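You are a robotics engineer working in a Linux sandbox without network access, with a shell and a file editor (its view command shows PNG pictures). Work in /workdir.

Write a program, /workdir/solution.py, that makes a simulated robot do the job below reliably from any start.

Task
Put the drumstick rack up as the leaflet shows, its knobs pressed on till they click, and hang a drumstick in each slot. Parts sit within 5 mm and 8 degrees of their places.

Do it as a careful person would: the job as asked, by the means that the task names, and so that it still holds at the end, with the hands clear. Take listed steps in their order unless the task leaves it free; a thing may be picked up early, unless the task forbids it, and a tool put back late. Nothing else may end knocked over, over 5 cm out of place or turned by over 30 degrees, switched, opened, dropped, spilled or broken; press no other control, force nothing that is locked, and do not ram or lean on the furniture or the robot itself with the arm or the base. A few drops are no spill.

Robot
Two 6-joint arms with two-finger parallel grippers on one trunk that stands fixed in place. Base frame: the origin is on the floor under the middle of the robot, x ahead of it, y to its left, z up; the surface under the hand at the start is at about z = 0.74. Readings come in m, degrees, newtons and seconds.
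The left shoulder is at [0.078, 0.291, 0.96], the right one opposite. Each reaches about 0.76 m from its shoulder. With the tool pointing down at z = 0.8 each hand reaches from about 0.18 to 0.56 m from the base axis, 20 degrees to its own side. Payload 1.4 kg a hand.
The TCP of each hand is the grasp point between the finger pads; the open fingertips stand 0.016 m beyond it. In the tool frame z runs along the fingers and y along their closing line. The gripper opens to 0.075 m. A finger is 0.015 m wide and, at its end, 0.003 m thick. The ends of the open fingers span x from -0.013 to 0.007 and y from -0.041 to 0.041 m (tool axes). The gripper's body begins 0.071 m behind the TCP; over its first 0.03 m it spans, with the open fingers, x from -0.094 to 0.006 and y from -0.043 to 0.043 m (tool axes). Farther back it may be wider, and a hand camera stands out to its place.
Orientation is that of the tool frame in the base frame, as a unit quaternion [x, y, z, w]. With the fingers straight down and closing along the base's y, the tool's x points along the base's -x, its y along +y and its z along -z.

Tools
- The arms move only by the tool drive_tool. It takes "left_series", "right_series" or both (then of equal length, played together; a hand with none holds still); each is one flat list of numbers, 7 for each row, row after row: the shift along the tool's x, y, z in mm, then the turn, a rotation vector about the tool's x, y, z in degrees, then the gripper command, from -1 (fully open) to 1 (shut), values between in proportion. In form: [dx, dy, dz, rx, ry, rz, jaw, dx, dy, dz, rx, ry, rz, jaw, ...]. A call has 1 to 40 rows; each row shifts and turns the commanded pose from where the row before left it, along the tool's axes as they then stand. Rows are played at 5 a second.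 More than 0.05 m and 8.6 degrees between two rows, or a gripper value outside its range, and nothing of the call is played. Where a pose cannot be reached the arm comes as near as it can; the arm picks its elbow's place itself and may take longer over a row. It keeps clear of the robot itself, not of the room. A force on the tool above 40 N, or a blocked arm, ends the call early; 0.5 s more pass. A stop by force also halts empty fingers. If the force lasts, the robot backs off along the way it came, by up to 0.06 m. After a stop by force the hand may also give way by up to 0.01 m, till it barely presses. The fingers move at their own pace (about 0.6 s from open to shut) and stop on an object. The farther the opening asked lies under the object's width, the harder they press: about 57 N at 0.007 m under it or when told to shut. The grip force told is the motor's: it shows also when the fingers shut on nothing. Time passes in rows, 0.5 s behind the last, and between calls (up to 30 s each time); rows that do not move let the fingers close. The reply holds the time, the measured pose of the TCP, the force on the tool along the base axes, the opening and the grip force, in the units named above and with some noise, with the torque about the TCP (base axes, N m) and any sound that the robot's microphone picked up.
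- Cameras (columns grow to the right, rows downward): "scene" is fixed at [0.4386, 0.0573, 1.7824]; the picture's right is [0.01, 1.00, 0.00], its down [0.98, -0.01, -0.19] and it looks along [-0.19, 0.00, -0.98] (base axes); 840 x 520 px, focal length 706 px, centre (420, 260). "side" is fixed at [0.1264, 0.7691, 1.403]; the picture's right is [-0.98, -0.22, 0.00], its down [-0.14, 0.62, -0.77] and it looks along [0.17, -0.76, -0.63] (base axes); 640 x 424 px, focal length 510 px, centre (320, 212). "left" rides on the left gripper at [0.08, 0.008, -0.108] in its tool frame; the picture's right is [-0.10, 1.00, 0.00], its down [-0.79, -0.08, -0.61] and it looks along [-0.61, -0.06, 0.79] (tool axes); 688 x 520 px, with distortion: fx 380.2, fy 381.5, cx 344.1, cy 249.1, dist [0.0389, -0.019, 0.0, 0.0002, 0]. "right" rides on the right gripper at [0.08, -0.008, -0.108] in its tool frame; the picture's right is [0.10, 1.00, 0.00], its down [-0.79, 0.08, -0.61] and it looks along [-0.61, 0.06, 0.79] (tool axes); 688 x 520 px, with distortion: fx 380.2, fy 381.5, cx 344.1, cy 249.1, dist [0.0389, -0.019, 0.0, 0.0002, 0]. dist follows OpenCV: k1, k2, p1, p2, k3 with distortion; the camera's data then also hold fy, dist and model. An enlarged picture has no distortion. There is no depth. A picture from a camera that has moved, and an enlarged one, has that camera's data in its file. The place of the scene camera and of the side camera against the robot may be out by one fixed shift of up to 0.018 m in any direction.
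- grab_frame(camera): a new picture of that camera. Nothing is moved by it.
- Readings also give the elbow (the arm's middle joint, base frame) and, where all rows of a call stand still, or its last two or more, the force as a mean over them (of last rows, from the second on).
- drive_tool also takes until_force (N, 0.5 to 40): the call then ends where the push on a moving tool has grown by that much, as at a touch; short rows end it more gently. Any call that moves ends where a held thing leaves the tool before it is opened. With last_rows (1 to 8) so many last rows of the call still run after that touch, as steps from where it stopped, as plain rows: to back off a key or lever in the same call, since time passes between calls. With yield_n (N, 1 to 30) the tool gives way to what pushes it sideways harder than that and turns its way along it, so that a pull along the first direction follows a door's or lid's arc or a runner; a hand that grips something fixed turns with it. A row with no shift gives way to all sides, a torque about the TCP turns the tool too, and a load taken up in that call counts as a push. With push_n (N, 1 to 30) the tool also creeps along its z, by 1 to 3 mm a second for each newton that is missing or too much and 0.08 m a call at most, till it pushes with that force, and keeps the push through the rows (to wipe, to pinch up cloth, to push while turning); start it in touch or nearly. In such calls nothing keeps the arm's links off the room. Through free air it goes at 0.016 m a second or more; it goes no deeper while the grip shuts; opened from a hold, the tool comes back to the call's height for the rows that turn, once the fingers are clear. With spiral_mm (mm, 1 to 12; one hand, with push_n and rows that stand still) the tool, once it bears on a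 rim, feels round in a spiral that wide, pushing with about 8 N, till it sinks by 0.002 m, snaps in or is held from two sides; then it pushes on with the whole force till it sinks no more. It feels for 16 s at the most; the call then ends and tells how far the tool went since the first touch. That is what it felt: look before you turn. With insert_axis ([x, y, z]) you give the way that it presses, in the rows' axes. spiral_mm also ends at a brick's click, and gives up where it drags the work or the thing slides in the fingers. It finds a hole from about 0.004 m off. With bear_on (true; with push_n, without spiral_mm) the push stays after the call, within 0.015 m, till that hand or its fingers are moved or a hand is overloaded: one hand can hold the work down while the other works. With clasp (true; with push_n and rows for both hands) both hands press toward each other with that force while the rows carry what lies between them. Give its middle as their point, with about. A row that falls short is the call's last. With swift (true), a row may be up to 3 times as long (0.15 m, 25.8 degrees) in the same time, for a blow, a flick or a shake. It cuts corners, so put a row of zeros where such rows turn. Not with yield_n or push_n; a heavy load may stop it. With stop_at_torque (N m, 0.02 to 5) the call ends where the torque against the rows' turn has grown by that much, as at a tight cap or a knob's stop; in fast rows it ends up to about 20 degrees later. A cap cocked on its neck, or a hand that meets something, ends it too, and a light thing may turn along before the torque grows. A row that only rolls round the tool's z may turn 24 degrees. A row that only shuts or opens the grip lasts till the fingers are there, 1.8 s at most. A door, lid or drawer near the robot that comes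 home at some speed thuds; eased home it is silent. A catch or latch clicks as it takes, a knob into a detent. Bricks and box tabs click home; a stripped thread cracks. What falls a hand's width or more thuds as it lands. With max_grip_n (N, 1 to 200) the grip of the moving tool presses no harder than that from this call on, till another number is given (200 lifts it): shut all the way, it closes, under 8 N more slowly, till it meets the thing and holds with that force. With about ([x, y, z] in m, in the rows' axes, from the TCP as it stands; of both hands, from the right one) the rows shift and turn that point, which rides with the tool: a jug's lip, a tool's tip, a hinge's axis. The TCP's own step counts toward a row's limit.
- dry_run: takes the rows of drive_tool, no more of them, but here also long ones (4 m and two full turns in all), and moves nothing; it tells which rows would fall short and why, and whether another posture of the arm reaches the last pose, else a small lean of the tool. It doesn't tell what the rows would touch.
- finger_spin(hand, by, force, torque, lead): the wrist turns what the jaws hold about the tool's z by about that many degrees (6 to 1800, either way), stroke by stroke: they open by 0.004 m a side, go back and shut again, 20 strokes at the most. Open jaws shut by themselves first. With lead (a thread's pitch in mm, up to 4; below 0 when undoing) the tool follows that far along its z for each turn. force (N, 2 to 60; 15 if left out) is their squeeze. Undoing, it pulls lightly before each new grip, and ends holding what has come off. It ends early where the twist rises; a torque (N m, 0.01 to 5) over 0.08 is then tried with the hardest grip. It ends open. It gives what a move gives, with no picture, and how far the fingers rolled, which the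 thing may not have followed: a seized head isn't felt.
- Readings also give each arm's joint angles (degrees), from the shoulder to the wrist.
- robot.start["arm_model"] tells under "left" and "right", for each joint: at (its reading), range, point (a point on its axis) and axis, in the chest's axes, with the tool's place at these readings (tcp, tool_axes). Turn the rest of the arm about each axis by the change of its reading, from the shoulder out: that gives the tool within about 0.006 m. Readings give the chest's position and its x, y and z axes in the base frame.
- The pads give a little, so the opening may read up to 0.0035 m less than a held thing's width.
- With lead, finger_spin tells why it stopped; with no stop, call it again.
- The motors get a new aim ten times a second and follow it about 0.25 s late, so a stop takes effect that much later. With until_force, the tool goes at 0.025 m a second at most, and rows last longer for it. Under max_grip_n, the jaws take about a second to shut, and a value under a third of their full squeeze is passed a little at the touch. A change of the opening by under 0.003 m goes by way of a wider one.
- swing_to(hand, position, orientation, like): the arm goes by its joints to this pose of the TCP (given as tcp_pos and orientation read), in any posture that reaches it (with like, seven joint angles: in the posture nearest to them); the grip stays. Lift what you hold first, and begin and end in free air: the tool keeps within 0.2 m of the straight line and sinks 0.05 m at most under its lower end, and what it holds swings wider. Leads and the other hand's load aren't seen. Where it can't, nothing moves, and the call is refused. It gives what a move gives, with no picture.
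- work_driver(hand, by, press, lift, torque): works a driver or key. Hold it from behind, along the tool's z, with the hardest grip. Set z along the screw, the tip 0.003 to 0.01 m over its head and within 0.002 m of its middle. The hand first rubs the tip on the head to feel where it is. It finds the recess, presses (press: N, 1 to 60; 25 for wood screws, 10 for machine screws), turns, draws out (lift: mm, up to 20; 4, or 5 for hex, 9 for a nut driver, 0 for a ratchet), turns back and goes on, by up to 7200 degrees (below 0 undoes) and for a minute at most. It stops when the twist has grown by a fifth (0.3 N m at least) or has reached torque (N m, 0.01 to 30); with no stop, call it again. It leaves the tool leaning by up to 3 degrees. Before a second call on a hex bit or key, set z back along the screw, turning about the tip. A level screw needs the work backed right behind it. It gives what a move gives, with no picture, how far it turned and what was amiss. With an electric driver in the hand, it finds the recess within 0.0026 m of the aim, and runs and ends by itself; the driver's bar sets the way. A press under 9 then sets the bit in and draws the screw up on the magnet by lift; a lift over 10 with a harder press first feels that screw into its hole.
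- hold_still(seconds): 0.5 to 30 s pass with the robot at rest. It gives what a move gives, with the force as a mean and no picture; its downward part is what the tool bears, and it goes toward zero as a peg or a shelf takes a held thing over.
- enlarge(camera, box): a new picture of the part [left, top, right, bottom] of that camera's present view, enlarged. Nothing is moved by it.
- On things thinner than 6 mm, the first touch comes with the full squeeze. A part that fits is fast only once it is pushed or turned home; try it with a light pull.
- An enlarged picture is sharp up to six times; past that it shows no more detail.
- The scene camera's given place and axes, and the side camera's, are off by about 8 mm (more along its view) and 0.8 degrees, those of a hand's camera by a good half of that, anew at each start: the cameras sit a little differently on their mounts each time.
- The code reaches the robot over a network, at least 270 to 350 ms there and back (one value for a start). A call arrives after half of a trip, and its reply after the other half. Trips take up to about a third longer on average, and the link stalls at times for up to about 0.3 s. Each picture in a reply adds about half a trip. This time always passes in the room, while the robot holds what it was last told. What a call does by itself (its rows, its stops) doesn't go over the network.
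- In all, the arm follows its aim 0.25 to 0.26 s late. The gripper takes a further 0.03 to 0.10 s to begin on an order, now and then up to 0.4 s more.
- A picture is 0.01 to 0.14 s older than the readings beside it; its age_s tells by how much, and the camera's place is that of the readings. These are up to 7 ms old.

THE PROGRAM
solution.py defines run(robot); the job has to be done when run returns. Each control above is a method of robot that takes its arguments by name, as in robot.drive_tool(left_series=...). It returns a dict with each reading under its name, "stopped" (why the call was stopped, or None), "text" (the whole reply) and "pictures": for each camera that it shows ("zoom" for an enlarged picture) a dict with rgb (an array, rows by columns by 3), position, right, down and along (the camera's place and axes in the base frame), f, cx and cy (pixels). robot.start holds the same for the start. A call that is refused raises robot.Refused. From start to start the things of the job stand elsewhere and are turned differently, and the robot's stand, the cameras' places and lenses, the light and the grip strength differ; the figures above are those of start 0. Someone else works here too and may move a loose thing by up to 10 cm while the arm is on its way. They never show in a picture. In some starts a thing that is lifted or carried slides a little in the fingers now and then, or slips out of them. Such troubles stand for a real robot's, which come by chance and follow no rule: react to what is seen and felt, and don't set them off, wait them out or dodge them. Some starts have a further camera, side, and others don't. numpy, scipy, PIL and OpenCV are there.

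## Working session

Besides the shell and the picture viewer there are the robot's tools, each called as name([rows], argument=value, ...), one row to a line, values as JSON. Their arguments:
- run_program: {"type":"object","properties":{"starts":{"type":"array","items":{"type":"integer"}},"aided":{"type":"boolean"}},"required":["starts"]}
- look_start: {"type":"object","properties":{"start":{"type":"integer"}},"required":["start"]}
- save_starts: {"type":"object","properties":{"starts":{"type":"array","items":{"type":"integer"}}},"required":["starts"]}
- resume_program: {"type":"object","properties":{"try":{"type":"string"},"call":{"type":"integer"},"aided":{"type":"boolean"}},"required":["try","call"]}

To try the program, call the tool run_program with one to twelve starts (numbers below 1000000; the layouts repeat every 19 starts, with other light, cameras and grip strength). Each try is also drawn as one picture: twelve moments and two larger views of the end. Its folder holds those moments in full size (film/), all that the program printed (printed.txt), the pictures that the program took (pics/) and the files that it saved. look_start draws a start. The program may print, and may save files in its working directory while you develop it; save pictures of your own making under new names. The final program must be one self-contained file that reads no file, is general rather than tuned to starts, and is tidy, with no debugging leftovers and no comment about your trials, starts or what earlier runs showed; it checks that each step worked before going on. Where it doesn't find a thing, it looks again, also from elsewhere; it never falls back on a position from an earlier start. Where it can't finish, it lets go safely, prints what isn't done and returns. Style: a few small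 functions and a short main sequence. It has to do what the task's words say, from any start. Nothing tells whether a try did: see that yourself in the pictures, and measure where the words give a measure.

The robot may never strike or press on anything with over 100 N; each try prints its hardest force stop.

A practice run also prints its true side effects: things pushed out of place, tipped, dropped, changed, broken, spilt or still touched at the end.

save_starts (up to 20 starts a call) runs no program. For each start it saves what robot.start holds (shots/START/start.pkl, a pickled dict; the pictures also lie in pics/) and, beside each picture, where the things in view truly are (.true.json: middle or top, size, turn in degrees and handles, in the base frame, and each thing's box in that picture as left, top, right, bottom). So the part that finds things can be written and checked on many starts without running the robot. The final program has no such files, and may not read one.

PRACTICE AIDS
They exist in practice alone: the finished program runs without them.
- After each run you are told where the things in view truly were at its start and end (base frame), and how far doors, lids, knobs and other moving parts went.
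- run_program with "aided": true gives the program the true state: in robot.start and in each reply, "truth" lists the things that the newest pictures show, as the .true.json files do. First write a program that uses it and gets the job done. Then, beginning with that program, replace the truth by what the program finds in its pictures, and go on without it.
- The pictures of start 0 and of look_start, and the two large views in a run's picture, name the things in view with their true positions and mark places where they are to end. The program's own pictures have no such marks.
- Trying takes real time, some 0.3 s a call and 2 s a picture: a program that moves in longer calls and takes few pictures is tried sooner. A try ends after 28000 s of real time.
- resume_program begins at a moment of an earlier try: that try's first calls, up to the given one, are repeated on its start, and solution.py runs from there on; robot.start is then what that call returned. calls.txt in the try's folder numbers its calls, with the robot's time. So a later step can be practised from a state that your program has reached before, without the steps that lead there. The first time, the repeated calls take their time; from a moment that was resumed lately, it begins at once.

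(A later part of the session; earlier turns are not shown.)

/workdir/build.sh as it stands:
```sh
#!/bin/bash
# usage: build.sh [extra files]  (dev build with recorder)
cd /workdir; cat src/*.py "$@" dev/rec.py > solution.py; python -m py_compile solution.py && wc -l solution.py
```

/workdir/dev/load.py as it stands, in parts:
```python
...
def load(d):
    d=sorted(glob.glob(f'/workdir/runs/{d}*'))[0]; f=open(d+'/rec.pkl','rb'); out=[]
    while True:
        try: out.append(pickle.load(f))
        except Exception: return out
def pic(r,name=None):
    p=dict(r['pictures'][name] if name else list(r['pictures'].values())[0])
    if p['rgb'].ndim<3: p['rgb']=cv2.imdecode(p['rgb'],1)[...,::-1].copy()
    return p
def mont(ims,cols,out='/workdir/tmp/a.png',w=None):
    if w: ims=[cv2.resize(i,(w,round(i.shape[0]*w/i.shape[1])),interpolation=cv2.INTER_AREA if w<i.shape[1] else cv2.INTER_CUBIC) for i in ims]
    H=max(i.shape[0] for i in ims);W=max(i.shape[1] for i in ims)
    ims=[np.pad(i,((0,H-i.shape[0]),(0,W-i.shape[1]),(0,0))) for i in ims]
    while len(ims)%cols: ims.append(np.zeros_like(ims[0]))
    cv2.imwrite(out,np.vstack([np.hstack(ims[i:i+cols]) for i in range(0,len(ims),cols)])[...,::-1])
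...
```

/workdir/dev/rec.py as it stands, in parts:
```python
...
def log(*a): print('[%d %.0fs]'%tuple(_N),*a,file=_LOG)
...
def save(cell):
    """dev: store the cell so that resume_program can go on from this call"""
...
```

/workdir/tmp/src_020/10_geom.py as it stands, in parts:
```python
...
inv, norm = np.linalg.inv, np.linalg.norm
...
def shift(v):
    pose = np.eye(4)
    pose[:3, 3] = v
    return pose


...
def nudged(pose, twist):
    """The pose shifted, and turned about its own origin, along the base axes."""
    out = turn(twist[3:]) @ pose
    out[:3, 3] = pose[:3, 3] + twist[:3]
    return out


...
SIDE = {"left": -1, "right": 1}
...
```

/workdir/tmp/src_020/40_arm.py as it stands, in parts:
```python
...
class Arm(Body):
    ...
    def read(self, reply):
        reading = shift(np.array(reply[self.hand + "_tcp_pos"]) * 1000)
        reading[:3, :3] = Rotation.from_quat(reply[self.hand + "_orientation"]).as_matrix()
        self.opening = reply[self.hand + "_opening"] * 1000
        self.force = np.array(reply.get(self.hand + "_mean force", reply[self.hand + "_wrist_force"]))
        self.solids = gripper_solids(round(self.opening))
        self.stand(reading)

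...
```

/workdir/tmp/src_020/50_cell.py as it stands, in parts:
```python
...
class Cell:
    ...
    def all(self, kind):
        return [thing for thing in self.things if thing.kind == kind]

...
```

View /workdir/runs/021_start206/film.png

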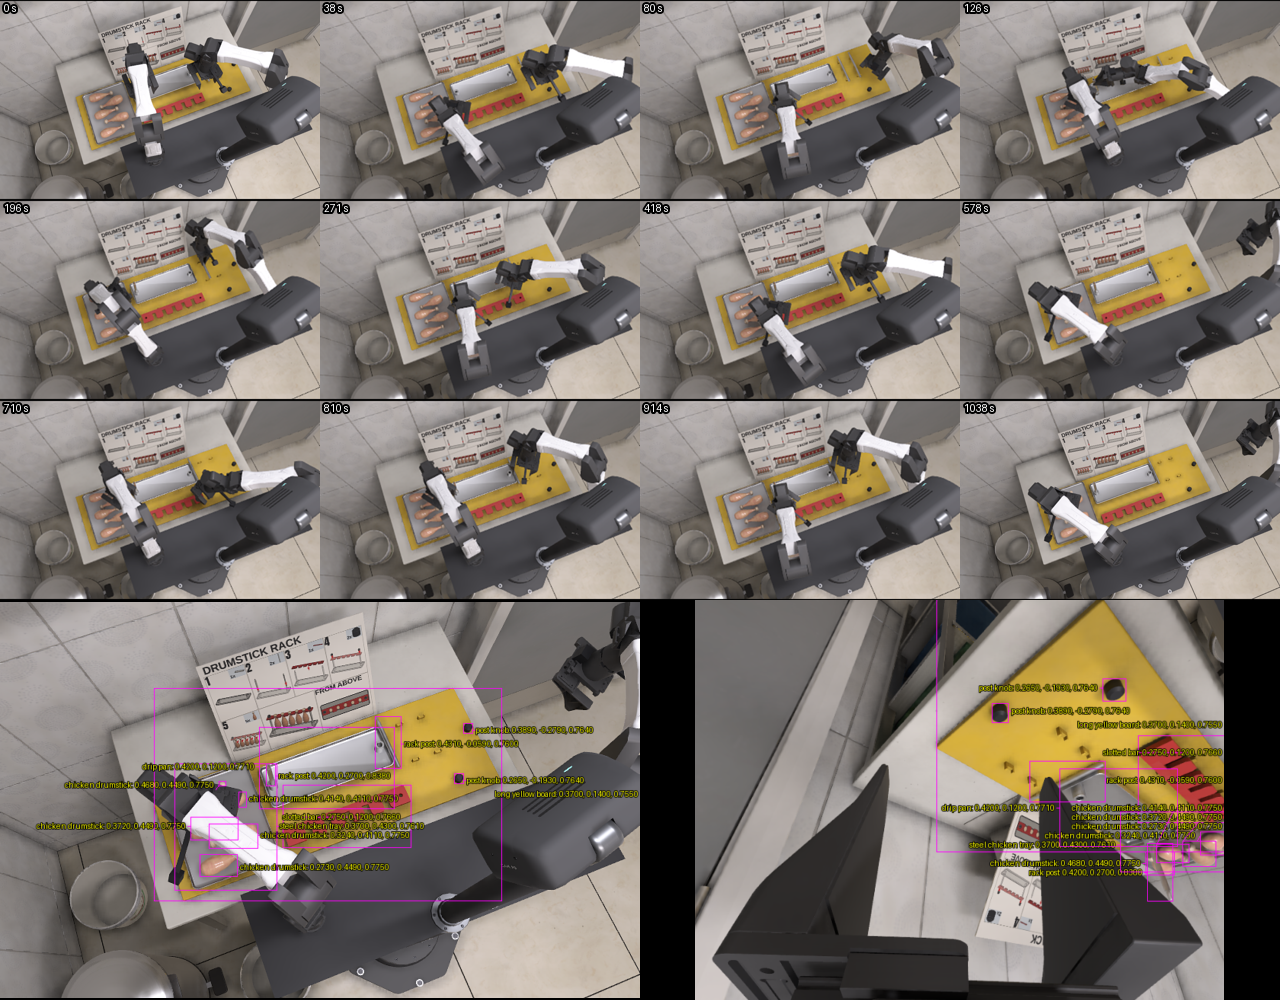

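```bash
cd /workdir && python - <<'E'
from PIL import Image
ims=[Image.open(f'runs/021_start{s}/film/'+sorted(__import__('os').listdir(f'runs/021_start{s}/film'))[-1]) for s in (202,210)]
print(ims[0].size)
W=sum(i.width for i in ims);o=Image.new('RGB',(W,ims[0].height));x=0
for i in ims:o.paste(i,(x,0));x+=i.width
o.save('tmp/a.png')
E
ls runs/021_start210/pics | grep png | tr '\n' ' '; cat src/30_vision.py
```

```text
(640, 400)
000_left.png 000_right.png 000_scene.png 000_side.png 005_scene.png 006_scene.png 007_left.png 008_right.png 011_left.png 014_right.png 017_right.png 020_left.png 023_right.png 026_left.png 028_right.png 031_zoom.png 034_right.png 035_zoom.png 038_right.png 040_right.png 048_right.png 053_right.png 055_right.png 056_left.png 057_zoom.png 060_right.png 061_left.png 062_zoom.png 064_right.png 065_left.png 074_right.png 076_left.png 079_left.png 080_right.png 083_zoom.png 085_right.png 086_zoom.png 089_right.png 091_right.png 099_right.png 102_right.png 104_right.png 105_left.png 107_zoom.png 109_right.png 110_left.png 126_scene.png 128_left.png 134_scene.png 136_left.png 138_right.png 141_right.png 143_left.png 145_right.png 148_left.png 151_right.png 155_scene.png 157_left.png 159_right.png 162_right.png 164_left.png 166_right.png 169_left.png 171_right.png 173_zoom.png 176_right.png 177_zoom.png 181_scene.png 183_left.png 185_right.png 187_right.png 190_left.png 192_right.png 194_left.png 196_right.png 199_zoom.png 201_right.png 202_zoom.png 206_scene.png 208_left.png 210_right.png 212_right.png 215_left.png 217_right.png 219_left.png 221_right.png 224_zoom.png 226_right.png 227_zoom.png 231_scene.png 233_left.png 235_right.png 237_right.png 239_left.png 241_right.png 244_left.png 246_right.png 248_zoom.png 250_right.png 251_zoom.png 255_scene.png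 257_left.png 259_right.png 261_zoom.png 263_right.png 264_zoom.png 268_left.png 270_left.png 277_scene.png 279_left.png 281_right.png 283_zoom.png 285_right.png 286_zoom.png 289_left.png 292_left.png 300_scene.png 302_left.png 304_right.png 306_zoom.png 308_right.png 309_zoom.png 312_left.png 314_left.png # ---------------------------------------------------------------- pictures

def ramp(value, low, high):
    return np.clip((value - low) / (high - low), 0, 1)


def likeness(rgb, colour):
    """From 0 to 1, how much these pixels look like the named material."""
    r, g, b = np.moveaxis(rgb, -1, 0)
    total = r + g + b + 15
    red, yellow = (r - g) / total, (g - b) / total
    if colour == "yellow":
        return ramp(yellow, 0.12, 0.19) * ramp(red, 0.25, 0.18)
    if colour == "red":
        return ramp(red - yellow, 0.10, 0.20)
    if colour == "skin":
        return ramp(red + yellow, 0.04, 0.085) * ramp(yellow, 0.19, 0.15) * ramp(red - yellow, 0.25, 0.18) * ramp(total, 110, 170)
    if colour == "black":
        return ramp(total, 360, 270) * ramp(np.abs(r - b), 45, 25)
    return ramp(yellow, 0.24, 0.14) * ramp(red, 0.14, 0.08)


def colour_cast(rgb):
    """The tint of a picture's bright greys."""
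    pixels = np.float32(rgb).reshape(-1, 3)
    greys = pixels[(pixels.min(1) >= 0.6 * pixels.max(1)) & (pixels.max(1) < 250)]
    white = np.median(greys[greys.sum(1) >= np.percentile(greys.sum(1), 70)], axis=0)
    return white / white.mean()


def sample(image, pixels):
    """Interpolated values at an array of pixel places."""
    places = np.float32(pixels).reshape(len(pixels), -1, 2)
    values = cv2.remap(image, places, None, cv2.INTER_LINEAR, borderMode=cv2.BORDER_REPLICATE)
    return values.reshape(pixels.shape[:-1] + image.shape[2:])


def told_pose(picture):
    return frame(np.array(picture["position"]) * 1000, np.array(picture["along"]), np.array(picture["down"]))


class View:
    """An undistorted picture with its camera and the depths that are expected in it."""

    def __init__(self, picture, camera, cast=1):
        self.camera, self.f = camera, picture["f"]
        self.centre = np.array([picture["cx"], picture["cy"]]) - 0.5
        rgb = np.ascontiguousarray(picture["rgb"])
        self.size = np.array(rgb.shape[1::-1])
        if "dist" in picture:
            lens, ideal = (np.array([[self.f, 0, self.centre[0]], [0, fy, self.centre[1]], [0, 0, 1]])
                           for fy in (picture["fy"], self.f))
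            maps = cv2.initUndistortRectifyMap(lens, np.array(picture["dist"], float), None, ideal,
                                               rgb.shape[1::-1], cv2.CV_32FC1)
            rgb = cv2.remap(rgb, *maps, cv2.INTER_CUBIC, borderMode=cv2.BORDER_REPLICATE)
        self.rgb = cv2.GaussianBlur(np.float32(rgb) / cast, (0, 0), 0.7)
        self.depths = self.backdrop = np.full(rgb.shape[:2], 1e5, np.float32)

    def project(self, points):
        local = apply(inv(self.camera.pose), points)
        return self.centre + self.f * local[..., :2] / np.maximum(local[..., 2:], 1), local[..., 2]

    def holds(self, pixels, border=5):
        return ((pixels > border) & (pixels < self.size - 1 - border)).all(-1)

    def shade(self, bodies):
        """Draws a rough depth picture of the bodies, from far to near."""
        faces = []
        for body in bodies:
            eye = apply(inv(body.pose), self.camera.point())
            for solid in (s for s in body.solids if s.hides):
                front = solid.facing(eye) > 0
                for group in (solid.quads[front[1:-1]], solid.a[[0, -1]][front[[0, -1], 0]]):
                    pixels, depth = self.project(apply(body.pose, group))
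                    ahead = (depth > 25).all(1) & ((pixels.max(1) > 0) & (pixels.min(1) < self.size)).all(1)
                    faces += zip(depth[ahead].mean(1), np.int32(pixels[ahead].round()))
        image = np.full_like(self.backdrop, 1e5)
        for depth, corners in sorted(faces, key=lambda face: -face[0]):
            cv2.fillPoly(image, [corners], float(depth))
        self.depths = np.minimum(image, self.backdrop)

    def frozen(self, screens):
        """A copy that keeps the camera, and what stands in its way, as they are now."""
        view = copy.copy(self)
        view.shade(screens)
        view.backdrop, view.camera = cv2.erode(view.depths, np.ones((7, 7))), Body("camera", self.camera.pose)
        return view

    def contour(self, body, solid, step=5):
        """A solid's visible silhouette: points in space and in the picture, outward normals, depths."""
        ends = apply(body.pose, solid.outline(apply(inv(body.pose), self.camera.point())))
        far = np.maximum(norm(ends - self.camera.point(), axis=2).mean(1), 50)
        across = norm(np.cross(ends[:, 1] - ends[:, 0], unit(ends.mean(1) - self.camera.point())), axis=1)
        run = np.r_[0, np.cumsum(across * self.f / far + 1e-6)]
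        step = max(step, run[-1] / 600)
        place = np.interp(np.arange(step / 2, run[-1], step), run, np.arange(len(run)))
        start, end = ends[place.astype(int)].transpose(1, 0, 2)
        points = start + (end - start) * (place % 1)[:, None]
        pixels, depth = self.project(points)
        normals = unit(self.project(points + 0.1 * unit(end - start))[0] - pixels)[:, ::-1] * [-1, 1]
        keep = self.holds(pixels) & (depth > 25)
        for outward, bulge in ((3, 8), (-2, 60)):
            column, row = np.int32(np.clip(pixels + outward * normals + 0.5, 0, self.size - 1)).T
            keep &= self.depths[row, column] > depth - bulge
        return points[keep], pixels[keep], normals[keep], depth[keep]

    def edges(self, pixels, normals, colour, reach):
        """At each pixel along the normals: just where an edge of that material lies, and how clear it is.

        Skin may lose its colour in the shade, and chrome mirrors other things except on its top.
        """
        steps = np.arange(-reach - 3, reach + 4)
        line = pixels[:, None] + steps[:, None] * normals[:, None]
        sideways = 1.5 * normals[:, None, ::-1] * [1, -1]
        profile = sum(sample(self.rgb, line + k * sideways) for k in (-1, 0, 1)) / 3
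        change = (profile[:, 2:] - profile[:, :-2])[:, 1:-1]
        grey = change.mean(-1)
        strength = np.sqrt(grey ** 2 + 2 * ((change - grey[..., None]) ** 2).sum(-1))
        disguised = {"skin": 1, "chrome": ramp(normals @ self.camera.pose[2, :2, None], 0.5, 0.1)}.get(colour, 0)
        like = np.maximum(likeness(profile, colour), np.float32(0.3 * disguised))
        clear = strength / (strength + 30) * like[:, :-4] * (1 - 0.6 * like[:, 4:]) * (strength > 4)
        if colour in ("black", "bore"):
            clear *= grey > 0
        before, here, after = strength[:, :-2], strength[:, 1:-1], strength[:, 2:]
        fine = 0.5 * (after - before) / np.maximum(2 * here - before - after, 1e-3)
        return steps[3:-3] + np.clip(fine, -0.5, 0.5), clear[:, 1:-1] * (here >= before) * (here > after)


def colouring(views, body):
    """How much the pictures look like the body's material, just inside and just outside its outline."""
    solid, samples = body.solids[0], [(1, 0)]
    for view in views:
        _, pixels, normals, _ = view.contour(body, solid)
        if len(pixels):
            samples += list(likeness(sample(view.rgb, pixels[:, None] + [[-2.5], [3.5]] * normals[:, None]), solid.colour))
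    return np.mean(samples, axis=0)


def shade(views, bodies):
    for view in views:
        view.shade(bodies)


class Outline:
    """A solid's visible outline, and the edges across it as far out as the state's doubt reaches."""

    def __init__(self, view, body, solid, slopes, doubt):
        points, pixels, normals, depth = view.contour(body, solid)
        self.body, self.count = body, len(points)
        if self.count:
            local = np.c_[normals * view.f, -((pixels - view.centre) * normals).sum(1)] / depth[:, None]
            gradients = local @ view.camera.pose[:3, :3].T
            self.rows = np.c_[gradients, np.radians(np.cross(points, gradients))] @ slopes
            self.sigma = np.hypot(0.5, solid.slack * view.f / depth)
            self.spread = np.sqrt(abs((self.rows @ doubt * self.rows).sum(1).mean()))
            self.reach = int(min(4 * self.spread, 150) + 2 * self.sigma.mean() + 3)
            self.places, self.clear = view.edges(pixels, normals, solid.colour, self.reach)

    def support(self, shifts, blur):
        """How well the edges bear out each of many shifts of the outline's points."""
        width = np.hypot(self.sigma.mean() + 0.3, blur * self.spread)
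        kernel = np.exp(-0.5 * (np.arange(-int(3 * width), int(3 * width) + 1)[None] / width) ** 2)
        soft = np.minimum(cv2.filter2D(self.clear, -1, kernel), cv2.dilate(self.clear, np.uint8(kernel > 0.13)))
        soft[:, [0, -1]] = 0
        columns = np.clip(np.int32(shifts + self.reach + 0.5), 0, 2 * self.reach)
        return soft.ravel()[columns + soft.shape[1] * np.arange(self.count)].sum(1) / (self.count + 24)

    def pull(self, width):
        """The information on the state, the pull on it, and how well each point lies on an edge."""
        variance = self.sigma ** 2 + 0.8 + width ** 2
        best = np.arange(self.count), np.argmax(self.clear * np.exp(-0.5 * self.places ** 2 / variance[:, None]), axis=1)
        offsets, clear = self.places[best], self.clear[best]
        hits = ramp(clear, 0.04, 0.17) * ramp(np.abs(offsets) / (self.sigma + 0.4), 2, 1)
        trust = clear * ramp(hits.mean() + width / 4, 0.1, 0.5) / (1 + offsets ** 2 / variance) ** 2
        weights = trust / self.sigma ** 2 / (0.8 + trust.sum() / 12)
        return self.rows.T @ (self.rows * weights[:, None]), self.rows.T @ (weights * offsets), hits


def square_root(covariance):
    values, vectors = np.linalg.eigh(covariance)
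    return vectors * np.sqrt(np.maximum(values, 0))


def likeliest_change(outlines, doubt):
    """The change of state within the doubt that best lays the outlines on edges, bred from random ones."""
    root, random = square_root(doubt), np.random.default_rng(0)
    effects, axes = np.linalg.eigh(root.T @ sum(o.rows.T @ o.rows / o.count for o in outlines) @ root)
    basis = root @ axes[:, effects > 0.1][:, -12:]
    rows, best = [np.float32(outline.rows @ basis).T for outline in outlines], np.zeros((1, basis.shape[1]))
    noise = random.normal(0, 1.2, (1800, basis.shape[1]))
    for scale in 0.65 ** np.arange(8):
        trials = np.float32(np.vstack([best, random.choice(best, len(noise)) + noise]))
        support = sum(outline.support(trials @ slopes, 0.15 * scale) for outline, slopes in zip(outlines, rows))
        best = trials[np.argsort((trials ** 2).sum(1) - 800 * support)[:20]]
        noise = random.normal(0, 1.2, (600, basis.shape[1]))
        noise *= np.where(random.random(noise.shape) < 0.15, 1, 0.65 * scale * random.random((600, 1)))
    return basis @ best[0]


class Belief:
    """A joint Gaussian estimate of the states of some bodies, refined by pictures."""

    def __init__(self):
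        self.part, self.covariance, self.hits = {}, np.zeros((0, 0)), {}

    def track(self, body, doubt):
        """Begins anew with a body whose state has this spread."""
        if body not in self.part:
            self.part[body] = slice(len(self.covariance), len(self.covariance) + len(doubt))
            self.covariance = np.pad(self.covariance, (0, len(doubt)))
        self.fade(body, 0, doubt)

    def fade(self, body, keep, doubt):
        """Keeps a share of what is known of a body's state; the rest reverts to the doubt."""
        part = self.part[body]
        self.covariance[:, part] *= keep
        self.covariance.T[:, part] *= keep
        self.covariance[part, part] += np.diag((1 - keep ** 2) * np.square(doubt))

    def slopes(self, body):
        rows = self.slopes(body.parent) if body.parent else np.zeros((6, len(self.covariance)))
        if body in self.part:
            rows[:, self.part[body]] = body.slopes()
        return rows

    def outlines(self, views, bodies, doubt):
        slopes = {body: self.slopes(body) for body in bodies + [view.camera for view in views]}
        outlines = (Outline(view, body, solid, slopes[body] - slopes[view.camera], doubt)
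                    for view in views for body in bodies for solid in body.solids if solid.colour and solid.slack)
        return [outline for outline in outlines if outline.count]

    def move(self, states, change):
        for body, part in self.part.items():
            body.step(states[body], change[part])
        return change

    def descend(self, views, bodies, states, moved):
        """A search, then an iterated Kalman update, from a guess; gives the change and its covariance."""
        prior, gain = self.covariance, np.eye(len(moved))
        self.move(states, moved)
        self.hits = {**self.hits, **dict.fromkeys(bodies, ())}
        for doubt in (prior, prior / 2, prior / 16):
            outlines = self.outlines(views, bodies, doubt)
            if not any(outline.spread > 1.2 for outline in outlines):
                break
            moved = self.move(states, moved + likeliest_change(outlines, doubt))
        for width in (1.5, 0.5, 0):
            if not (outlines := outlines and self.outlines(views, bodies, 0 * prior)):
                break
            information, pull, hits = zip(*(outline.pull(width) for outline in outlines))
            gain = inv(np.eye(len(prior)) + sum(information) @ prior)
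            moved = self.move(states, prior @ gain @ (sum(pull) + sum(information) @ moved))
            for body in bodies:
                self.hits[body] = [hit for outline, found in zip(outlines, hits) if outline.body is body for hit in found]
        return moved, (prior @ gain + gain.T @ prior) / 2

    def fit(self, views, bodies, least=0, guesses=1):
        """Lays the bodies' outlines on the edges, unless they then match less than the least share."""
        states, none, trials = {body: body.state for body in self.part}, np.zeros(len(self.covariance)), []
        for k in range(guesses):
            guess = square_root(self.covariance) @ np.random.default_rng(k).normal(none) if k else none
            trials.append((*self.descend(views, bodies, states, guess), self.hits, self.match(*bodies)))
            if self.match(*bodies) > 0.8:
                break
        moved, covariance, self.hits, match = max(trials, key=lambda trial: trial[-1])
        self.move(states, moved if match >= least else none)
        if match >= least:
            self.covariance = covariance

    def match(self, *bodies, benefit=0):
        """The share of the bodies' outline on edges in their last fit; benefit if little of it showed."""
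        hits = [hit for body in bodies for hit in self.hits.get(body, ())]
        return float((sum(hits) + 6 * benefit) / (len(hits) + 6))

    def between(self, body, other, point):
        """The covariance of a point of a body, relative to another body."""
        slopes = inv(twist_slopes(np.eye(3), point))[:3] @ (self.slopes(body) - self.slopes(other))
        return slopes @ self.covariance @ slopes.T


def align(views, bodies, doubt, mover=None, benefit=0):
    """Fits by moving only the mover, or else the first body; tells how well the bodies match."""
    belief = Belief()
    belief.track(mover or bodies[0], doubt)
    belief.fit(views, bodies)
    return belief.match(*bodies, benefit=benefit)


def edge_field(image):
    """Edge directions as doubled angles, weighted by a saturating edge strength."""
    dx, dy = (cv2.Sobel(image, cv2.CV_32F, k, 1 - k).reshape(*image.shape[:2], -1) for k in (1, 0))
    power = (dx * dx + dy * dy).mean(-1, keepdims=True)
    return np.dstack([(dx * dx - dy * dy).mean(-1), (2 * dx * dy).mean(-1)]) / (power + 30 ** 2)


def stencil(body, scale):
    """What edge_field and the colour map show around a body seen from above, as a kernel."""
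    half = int(norm(body.cloud()[:, :2], axis=1).max() / scale) + 6
    mask = np.zeros((8 * half + 4,) * 2, np.uint8)
    for faces in (body.solids[0].quads.reshape(-1, 4, 3), body.solids[0].a[:1]):
        for face in np.int32(4 * (apply(body.pose, faces)[..., :2] / scale + half) + 2):
            cv2.fillPoly(mask, [face], 255)
    mask = cv2.GaussianBlur(cv2.resize(np.float32(mask), None, fx=0.25, fy=0.25, interpolation=cv2.INTER_AREA),
                            (0, 0), 0.6)
    edges = edge_field(mask / 15)
    inside = mask / 255
    around = cv2.dilate(inside, np.ones((7, 7))) - inside
    return np.dstack([edges / norm(edges, axis=2).sum(), 0.5 * inside / inside.sum() - 0.25 * around / around.sum()])


def plan_view(view, grid, colour):
    """Edges and the material's likeness on a level grid of points, and where these are in view."""
    pixels, depth = view.project(grid)
    seen = view.holds(pixels) & (depth > 30) & (sample(cv2.erode(view.depths, np.ones((5, 5))), pixels) > depth + 10)
    blur = 0.4 * norm(grid[0, 1] - grid[0, 0]) * view.f / max(np.median(depth), 200)
    flat = sample(cv2.GaussianBlur(view.rgb, (0, 0), blur), pixels)
    return np.dstack([edge_field(flat), likeness(flat, colour) - 0.4, seen]) * seen[..., None]


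def spot(views, kind, rest, yaws, area, taken):
    """Likely poses and their scores, best first, of a thing that rests as given, in the area and off taken points."""
    scale, middle = np.clip(np.ptp(Body(kind).cloud()) / 80, 2.5, 6), Z * Body(kind, rest).middle()
    xs, ys = (np.arange(low, high, scale) for low, high in zip(*area))
    grid = np.dstack([*np.meshgrid(xs, ys), np.zeros((len(ys), len(xs)))]) + middle
    free = taken.query(grid[..., :2], distance_upper_bound=7)[0] > 7
    total = sum(plan_view(view, grid, SHAPES[kind][0].colour) for view in views)
    field = np.float32(total[..., :3] / (total[..., 3:] + 0.2) * free[..., None])
    best, best_yaw = np.full(free.shape, -1, np.float32), np.zeros(free.shape)
    for yaw in yaws:
        kernel = stencil(Body(kind, turn(Z * yaw) @ rest), scale)
        score = sum(cv2.filter2D(field[..., k], -1, kernel[..., k], borderType=cv2.BORDER_CONSTANT) for k in range(3))
        best_yaw[score > best] = yaw
        best = np.maximum(best, score)
    peaks = map(tuple, np.argwhere((best == cv2.dilate(best, np.ones((int(18 / scale) * 2 + 1,) * 2))) & (best > 0.25)))
    return [(shift(grid[peak] - middle) @ turn(Z * best_yaw[peak]) @ rest, best[peak])
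            for peak in sorted(peaks, key=lambda peak: -best[peak])]
```

View /workdir/tmp/a.png

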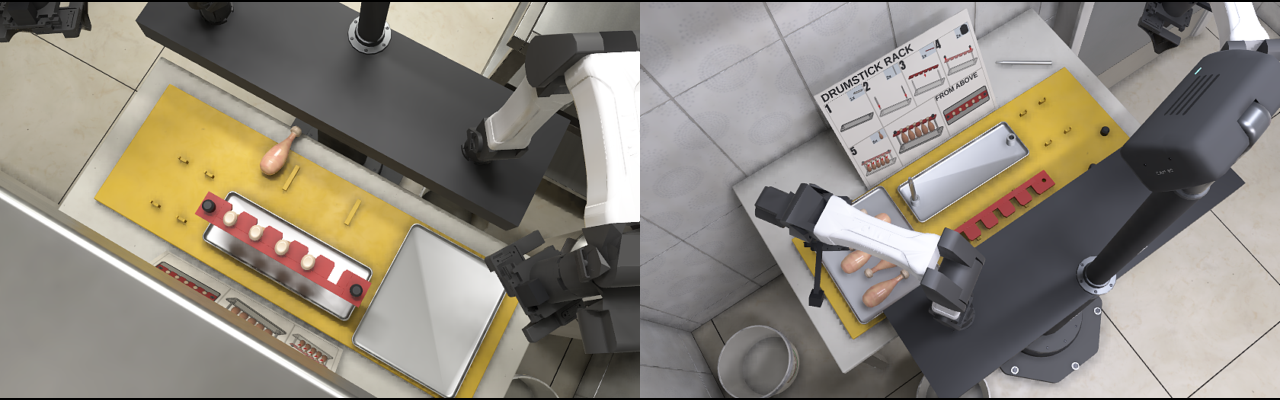

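```bash
cd /workdir && cat dev/off.py dev/cell.py dev/sub.py tmp/feas.py; ls shots | tr '\n' ' '; python - <<'E'
import json,glob
seen=set()
for f in sorted(glob.glob('shots/*/pics/000_scene.true.json')):
    T=json.load(open(f));T=T if isinstance(T,list) else T.get('things',T)
    d={t['name']:t for t in T}
    L=d.get('drumstick rack leaflet');b=d.get('long yellow board')
    if L and b:
        k=(tuple(round((x-y)*1000) for x,y in zip(L['centre'],b['centre'])),L['yaw'],tuple(round(x,2) for x in b['centre'][:2]))
        if k not in seen: seen.add(k);print(k)
print(L)
E
nproc
```

```text
# offline helper: load the dev build without running it, in tmp/off
import sys,os,pickle,time;os.environ['OMP_NUM_THREADS']=os.environ['OPENBLAS_NUM_THREADS']='1';sys.path.insert(0,'/workdir/dev')
from load import load,pic,mont
_D='/workdir/tmp/off'+os.environ.get('D','');os.makedirs(_D,exist_ok=True);os.chdir(_D)
exec(compile(open('/workdir/solution.py').read(),'/workdir/solution.py','exec'))
_LOG=sys.stdout;cv2.setNumThreads(1)
class Still:
    Refused=Exception
    def __init__(s,i): s.start=pickle.load(open(f'/workdir/shots/{i}/start.pkl','rb'))
    def grab_frame(s,camera): _N[0]+=1; return s.start
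# offline: cell_of(run, stamp) restores a saved cell; parts(room,q) splits the clearance
exec(open('/workdir/dev/off.py').read())
import glob
def cell_of(run,stamp):
    R=load(run);r=[r for _,n,k,r in R if r and 'left_tcp_pos' in r and round(r['time_s']*10)==stamp][-1]
    f=glob.glob(f'/workdir/runs/{run}/cell_{stamp}.pkl');g=glob.glob;glob.glob=lambda p:f
    class Rb: start=r;Refused=Exception
    c=restore(Rb);glob.glob=g;c.casts={n:colour_cast(pic(R[0][3],n)['rgb']) for n in R[0][3]['pictures']};return c
def parts(self,q):
    links = self.arm.true_links(q)
    points, shoulder, elbow = self.points(links), links[0][:3, 3], links[2][:3, 3]
    hand, (x, _, z) = points[:len(self.cloud)], (local := apply(self.to_board, points)).T
    th=self.things.query(points, distance_upper_bound=40)[0]
    P=dict(thf=th[:self.fine].min(),thb=th[self.fine:].min()-4,bo=box_gap(local, (-150, -440, -99), (150, 440, 0)).min(),pt=box_gap(points, *PEDESTAL).min() - 3,pr=box_gap(self.points(link_poses(self.arm.hand, q)), *PEDESTAL).min() - 7,
      lf=(0.866 * (150 - x) + 0.5 * (z + 8)).min(),ot=self.other.query(points[::2], distance_upper_bound=70)[0].min() - 25,
      ua=segment_gap(hand, shoulder, elbow).min() - 60,tu=segment_gap(hand, shoulder, shoulder - 130 * Z).min() - 65,jr=joint_room(q)/3)
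    return {k:round(float(v),1) for k,v in P.items() if v<4}
def sub(p,*pairs):
    import glob
    p=glob.glob('/workdir/src/'+p+'*')[0] if p[0].isdigit() else '/workdir/'+p;s=open(p).read()
    for a,b in zip(pairs[::2],pairs[1::2]):
        if isinstance(a,tuple):
            i=s.index(a[0]);j=s.index(a[1],i+1) if a[1] else len(s);s=s[:i]+b+s[j:]
        else:
            assert s.count(a)==1,(p,s.count(a),a);s=s.replace(a,b)
    open(p,'w').write(s)
# feasibility of fetching a dropped thing: python tmp/feas.py RUN stamp seatindex restindex n
exec(open('/workdir/dev/cell.py').read())
_LOG=open('/dev/null','w')
run_,stamp,si,ri,n=sys.argv[1],*map(int,sys.argv[2:6])
c=cell_of(run_,stamp);seat=SEATS[si];t=c.loose(seat.kind)[0];rng=np.random.default_rng(si+ri);p0=t.middle()*(1,1,0)+c.level.point()*Z
pick=lambda *a:None;put_down=lambda c,a,p:got.append(p[0])
for k in range(n):
    while True:
        pose=shift(p0+np.r_[rng.normal(0,45,2),0])@turn(Z*(y:=rng.uniform(-180,180)*(.15 if t.kind=='bar' else 1)+180))@RESTS[t.kind][ri][0];b=Body(t.kind,pose)
        b.state=shift(Z*(p0[2]-b.cloud()[:,2].min()))@pose
        if cloud_tree([o for o in c.things+c.fixtures if o is not t]).query(b.cloud())[0].min()>3 and (abs(b.middle()-c.board.point())[:2]<[140,430]).all(): break
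    c.lay(t,1,b.pose);t0=time.time();got=[];ch=choose_grasp(c,[t],seat.ways(c))
    r=ch.ease<4 and relay(c,t,seat.ways(c))
    print(seat.name,t.middle().round(),round(y),'direct %.1f'%ch.ease,ch.arm and (ch.arm.hand,ch.grasp.yaw,ch.grasp.pitch),'relay',r,got and (got[0][:3,3].round(),got[0][:3,2].round(1)),'%.0fs'%(time.time()-t0),flush=True)
0 1 10 11 12 13 14 15 16 17 18 19 2 20 21 25 27 3 31 33 34 35 36 37 4 5 50 52 53 54 55 56 6 69 7 71 73 8 9 ((254, -11, 118), -91.0, (0.37, 0.04))
((250, 0, 118), -90.0, (0.32, 0.09))
((250, 0, 118), -90.0, (0.37, 0.04))
((262, -118, 118), -90.0, (0.37, 0.14))
((259, -35, 118), -89.0, (0.37, 0.09))
((254, -12, 118), -90.0, (0.37, 0.14))
((259, -29, 118), -92.0, (0.37, 0.04))
((260, -63, 118), -89.0, (0.37, 0.09))
((250, 0, 118), -90.0, (0.37, 0.14))
((253, -4, 118), -89.0, (0.37, 0.04))
((256, -29, 118), -90.0, (0.37, 0.04))
((258, -42, 118), -91.0, (0.32, 0.09))
((253, -3, 118), -89.0, (0.37, 0.04))
((255, -14, 118), -88.0, (0.37, 0.04))
((255, -28, 118), -90.0, (0.37, 0.04))
{'name': 'drumstick rack leaflet', 'centre': [0.62, 0.04, 0.873], 'size': [0.42, 0.193, 0.265], 'yaw': -90.0, 'tilt': 0, 'foot_top_z': [0.74, 1.005], 'box': [519, 141, 679, 403]}
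2
```

```bash
cd /workdir && ./build.sh && cat dev/load.py tmp/p.py && cat > tmp/t1.py <<'E'
exec(open('/workdir/dev/off.py').read())
ims=[]
for s in (133,141,145,134,135,136,142):
    R=load(f'020_start{s}')
    sc=[(n,r) for name,n,k,r in R if r and 'scene' in r.get('pictures',{})]
    n,r=sc[-1]
    print(s,n,[(t['name'][-7:],t['centre'],t['yaw'],t.get('tilt')) for t in r['truth'] if any(w in t['name'] for w in (('rack post','leaflet','board') if s in (133,141,145,134) else ('chicken drum','pan')))])
    print('   ',sorted(os.listdir(f'/workdir/runs/020_start{s}'))[:0],[l.strip() for l in open(f'/workdir/runs/020_start{s}/log.txt') if 'SAVED' in l or 'DROPPED' in l][-14:][:7])
E
python tmp/t1.py
```

```text
1902 solution.py
import pickle,cv2,numpy as np,glob
def load(d):
    d=sorted(glob.glob(f'/workdir/runs/{d}*'))[0]; f=open(d+'/rec.pkl','rb'); out=[]
    while True:
        try: out.append(pickle.load(f))
        except Exception: return out
def pic(r,name=None):
    p=dict(r['pictures'][name] if name else list(r['pictures'].values())[0])
    if p['rgb'].ndim<3: p['rgb']=cv2.imdecode(p['rgb'],1)[...,::-1].copy()
    return p
def mont(ims,cols,out='/workdir/tmp/a.png',w=None):
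    if w: ims=[cv2.resize(i,(w,round(i.shape[0]*w/i.shape[1])),interpolation=cv2.INTER_AREA if w<i.shape[1] else cv2.INTER_CUBIC) for i in ims]
    H=max(i.shape[0] for i in ims);W=max(i.shape[1] for i in ims)
    ims=[np.pad(i,((0,H-i.shape[0]),(0,W-i.shape[1]),(0,0))) for i in ims]
    while len(ims)%cols: ims.append(np.zeros_like(ims[0]))
    cv2.imwrite(out,np.vstack([np.hstack(ims[i:i+cols]) for i in range(0,len(ims),cols)])[...,::-1])
def ortho(ps,O,U,V,ur,vr,s=5,grid=10):
    u,v=np.meshgrid(np.arange(ur[0]*s,ur[1]*s)/s,np.arange(vr[0]*s,vr[1]*s)/s)
    X=np.array(O)+u[...,None]*np.array(U)/1e3+v[...,None]*np.array(V)/1e3
    out=np.zeros(u.shape+(3,),np.uint8)
    for p in ps:
        d=X-p['position'];z=d@p['along']
        a=(p['cx']-.5+p['f']*(d@p['right'])/z).astype('f4');b=(p['cy']-.5+p['f']*(d@p['down'])/z).astype('f4')
        H,W=p['rgb'].shape[:2];ok=(a>0)&(a<W-1)&(b>0)&(b<H-1)
        out[ok]=cv2.remap(p['rgb'],a,b,cv2.INTER_CUBIC)[ok]
    g=out.copy()
    for t in range(-500,500,grid):
        x=int((t-ur[0])*s);y=int((t-vr[0])*s)
        cv2.line(g,(x,0),(x,9999),(0,255,255));cv2.line(g,(0,y),(9999,y),(0,255,255))
    out=cv2.addWeighted(out,.7,g,.3,0)
    for t in range(-500,500,grid):
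        x=int((t-ur[0])*s);y=int((t-vr[0])*s)
        cv2.putText(out,str(t),(x+1,10),0,.35,(0,0,255));cv2.putText(out,str(t),(1,y-1),0,.35,(0,0,255))
    return out
def lib(*pats):
    g={}
    for f in sorted(sum([glob.glob('/workdir/src/'+p+'*.py') for p in pats or ('',)],[])): exec(compile(open(f).read(),f,'exec'),g)
    return g
def overlay(view,bodies,k=1,others=(),crop=None):
    im=cv2.resize(np.clip(view.rgb,0,255).astype('u1'),None,fx=k,fy=k,interpolation=cv2.INTER_CUBIC)
    D=view.depths({*bodies,*others})
    for b in bodies:
        for s in b.solids:
            P,px,n,d=view.contour(b,s)
            if not len(P): continue
            o=np.int32((px+3*n).round()); seen=D[o[:,1],o[:,0]]>d-8
            off,cl=view.nearest_edges(px,n,s.colour,1.5)
            hit=(cl>.08)&(abs(off)<.6+1.5*np.hypot(.5,s.slack*view.f/d))
            for p,h in zip(px[seen],hit[seen]): cv2.circle(im,tuple(np.int32(((p+.5)*k-.5)*16)),16,(0,255,0) if h else (0,0,255),-1,cv2.LINE_AA,4)
    return im
np.set_printoptions(precision=2,suppress=True,linewidth=170)
import sys;sys.path.insert(0,'/workdir/dev')
from load import load,pic,mont
import cv2,numpy as np
run=sys.argv[1];R=load(run)
ims=[]
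for n in map(int,sys.argv[2:]):
    e=[e for e in R if e[1]==n and e[3] and e[3].get('pictures')][0]
    p=list(e[3]['pictures'].values())[0]
    im=cv2.imdecode(p['rgb'],1) if p['rgb'].ndim<3 else p['rgb'][...,::-1]
    cv2.imwrite(f'/workdir/tmp/raw{n}.png',im)
133 269 [('ck post', [0.42, 0.17, 0.838], -20.0, 0), ('ck post', [0.542, -0.133, 0.811], -72.0, 48)]
    [] ['[24 63s] SAVED call 24', '[41 114s] DROPPED post [ 541.68 -139.82  905.35] [0.69 0.04 0.72]', '[64 200s] SAVED call 64', '[106 289s] SAVED call 106', '[126 385s] SAVED call 126', '[146 482s] SAVED call 146', '[166 579s] SAVED call 166']
141 251 [('ck post', [0.37, 0.22, 0.838], -3.0, 0), ('ck post', [0.48, -0.05, 0.746], 1.0, 90), ('w board', [0.32, 0.09, 0.755], -90.0, 0)]
    [] ['[22 75s] SAVED call 22', '[63 167s] SAVED call 63', '[76 202s] DROPPED post [ 454.09 -145.7   918.47] [ 0.62 -0.05  0.78]', '[97 281s] SAVED call 97', '[115 373s] SAVED call 115', '[138 509s] SAVED call 138', '[161 640s] SAVED call 161']
145 401 [('ck post', [0.42, 0.22, 0.838], -45.0, 0), ('ck post', [0.527, 0.166, 0.746], -180.0, 90)]
    [] ['[62 201s] SAVED call 62', '[110 353s] SAVED call 110', '[162 548s] SAVED call 162', '[203 681s] SAVED call 203', '[237 752s] SAVED call 237', '[258 851s] SAVED call 258', '[278 944s] SAVED call 278']
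134 293 [('ck post', [0.37, 0.22, 0.838], 1.0, 0), ('ck post', [0.265, -0.104, 0.76], 0.0, 90), ('w board', [0.32, 0.09, 0.755], -90.0, 0)]
    [] ['[22 76s] SAVED call 22', '[61 170s] SAVED call 61', '[75 208s] DROPPED post [ 372.1  -221.35  814.08] [1.   0.01 0.06]', '[86 241s] SAVED call 86', '[128 391s] SAVED call 128', '[170 551s] SAVED call 170', '[193 686s] SAVED call 193']
135 577 [('umstick', [0.422, 0.067, 0.859], -91.0, 0), ('umstick', [0.422, 0.014, 0.859], 89.0, 0), ('umstick', [0.422, 0.12, 0.859], -91.0, 0), ('umstick', [0.422, 0.173, 0.859], 90.0, 0), ('umstick', [0.39, 0.351, 0.777], 28.0, 91), ('rip pan', [0.42, 0.12, 0.771], -90.0, 0)]
    [] ['[356 999s] SAVED call 356', '[371 1045s] DROPPED drumstick [367.7  415.69 870.82] [ 0.01 -0.32  0.95]', '[382 1084s] SAVED call 382', '[417 1158s] SAVED call 417', '[456 1237s] SAVED call 456', '[478 1306s] SAVED call 478', '[491 1377s] SAVED call 491']
136 538 [('umstick', [0.421, -0.034, 0.859], 91.0, 0), ('umstick', [0.422, -0.087, 0.859], 90.0, 0), ('umstick', [0.421, 0.019, 0.859], 90.0, 0), ('umstick', [0.422, 0.072, 0.859], 91.0, 0), ('umstick', [0.392, 0.234, 0.776], 56.0, 91)]
    [] ['[303 754s] SAVED call 303', '[339 839s] SAVED call 339', '[375 915s] SAVED call 375', '[413 994s] SAVED call 413', '[428 1030s] DROPPED drumstick [346.67 263.75 859.13] [ 0.29 -0.27  0.92]', '[439 1062s] SAVED call 439', '[452 1131s] SAVED call 452']
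142 537 [('umstick', [0.42, -0.033, 0.859], 90.0, 0), ('umstick', [0.419, -0.086, 0.859], 90.0, 0), ('umstick', [0.418, 0.019, 0.859], 91.0, 1), ('umstick', [0.223, 0.15, 0.769], -47.0, 100), ('umstick', [0.419, 0.074, 0.859], 91.0, 1)]
    [] ['[311 757s] SAVED call 311', '[346 837s] SAVED call 346', '[361 885s] DROPPED drumstick [345.35 124.9  870.88] [0.06 0.03 1.  ]', '[372 921s] SAVED call 372', '[410 999s] SAVED call 410', '[431 1073s] SAVED call 431', '[451 1165s] SAVED call 451']
```

```bash
cd /workdir && cat > tmp/t1.py <<'E'
exec(open('/workdir/dev/off.py').read())
ims=[]
for s,P in ((133,(542,-133,811)),(141,(480,-50,746)),(145,(527,166,746))):
    R=load(f'020_start{s}');C=[]
    for name,n,k,r in R[-45:]:
        for c in (r or {}).get('pictures',{}):
            p=pic(r,c);d=np.array(P)/1e3-p['position'];z=d@p['along'];u,v=p['cx']+p['f']*(d@p['right'])/z,p['cy']+p['f']*(d@p['down'])/z
            H,W=p['rgb'].shape[:2]
            if z>0 and 20<u<W-20 and 20<v<(H*.7 if c in SIDE else H):
                h=p['f']/z*.12;M=np.array([[h/160,0,u-h],[0,h/160,v-h]])
                if all(norm(np.array(p['position'])-q)>.02 or abs(p['f']-f)>5 for _,_,q,f in C): C.append((-p['f']/z,cv2.warpAffine(p['rgb'],M,(320,320),flags=cv2.INTER_CUBIC|cv2.WARP_INVERSE_MAP),p['position'],p['f']))
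    C.sort(key=lambda e:e[0]);ims+=([e[1] for e in C]+[np.zeros((320,320,3),'u1')]*4)[:4]
mont(ims,4)
E
python tmp/t1.py
```

```text
(no output)
```

View /workdir/tmp/a.png

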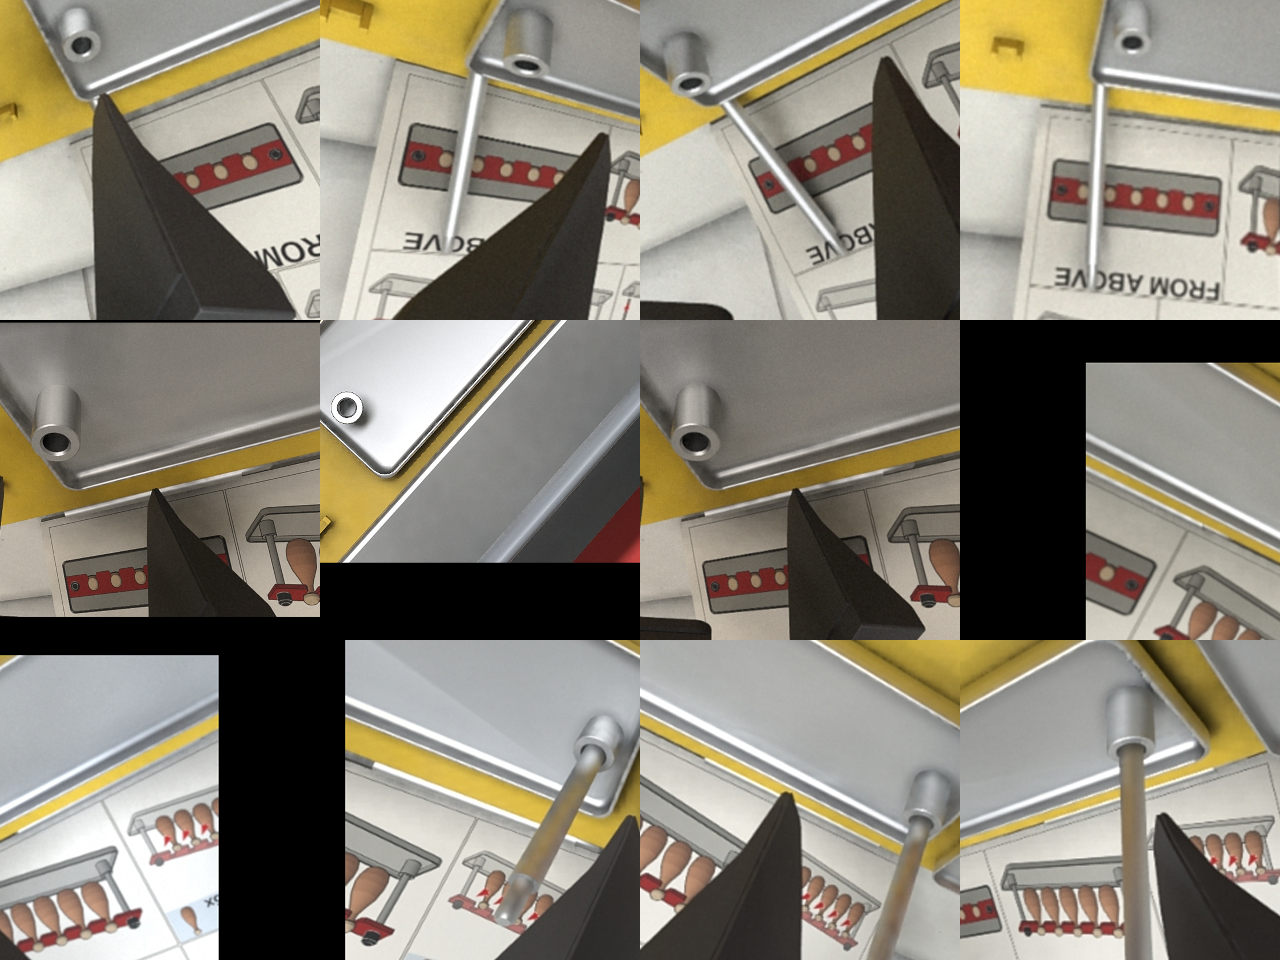

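```bash
cd /workdir && cat > tmp/paths.py <<'E'
exec(open('/workdir/dev/off.py').read())
import glob
def rd(r,h):
    T=shift(np.array(r[h+'_tcp_pos'])*1000);T[:3,:3]=Rotation.from_quat(r[h+'_orientation']).as_matrix();return T
top=np.full((520,1100,3),255,'u1');side=np.full((380,1100,3),255,'u1')
cv2.rectangle(top,(550-440,260-150),(550+440,260+150),(200,200,0));cv2.rectangle(top,(570-172,210-60),(570+172,210+60),(0,0,0));cv2.line(side,(0,370),(1100,370),(0,0,0));cv2.line(side,(398,370-150),(742,370-150),(255,0,0))
for d in sorted(glob.glob('/workdir/runs/'+sys.argv[1]+'*'))[:8]:
    R=load(os.path.basename(d));P={}
    b=np.array([t['centre'] for _,_,_,r in R if r for t in r.get('truth') or [] if 'board' in t['name']][0])*1000
    for name,n,k,r in R:
        if not r or 'left_tcp_pos' not in r: continue
        for h in SIDE:
            if h+'_series' in k and k[h+'_series'][6]==1 and (o:=r[h+'_opening']*1e3)>3:
                C=P[h];pts=[C[:3,3]]
                for x in np.reshape(k[h+'_series'],(-1,7)): C=C@nudged(np.eye(4),x[:6]);pts.append(C[:3,3])
                p=np.array(pts)-b;col=(0,0,255) if o<13 else (255,0,0) if o>28 else (0,160,0) if o<20.3 else (255,140,0)
                cv2.polylines(top,[np.int32(np.c_[550-p[:,1],260-p[:,0]])],False,col);cv2.polylines(side,[np.int32(np.c_[550-p[:,1],370-p[:,2]])],False,col)
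            P[h]=rd(r,h)
cv2.imwrite('/workdir/tmp/a.png',np.vstack([top,side])[...,::-1])
E
python tmp/paths.py 019
```

```text
(no output)
```

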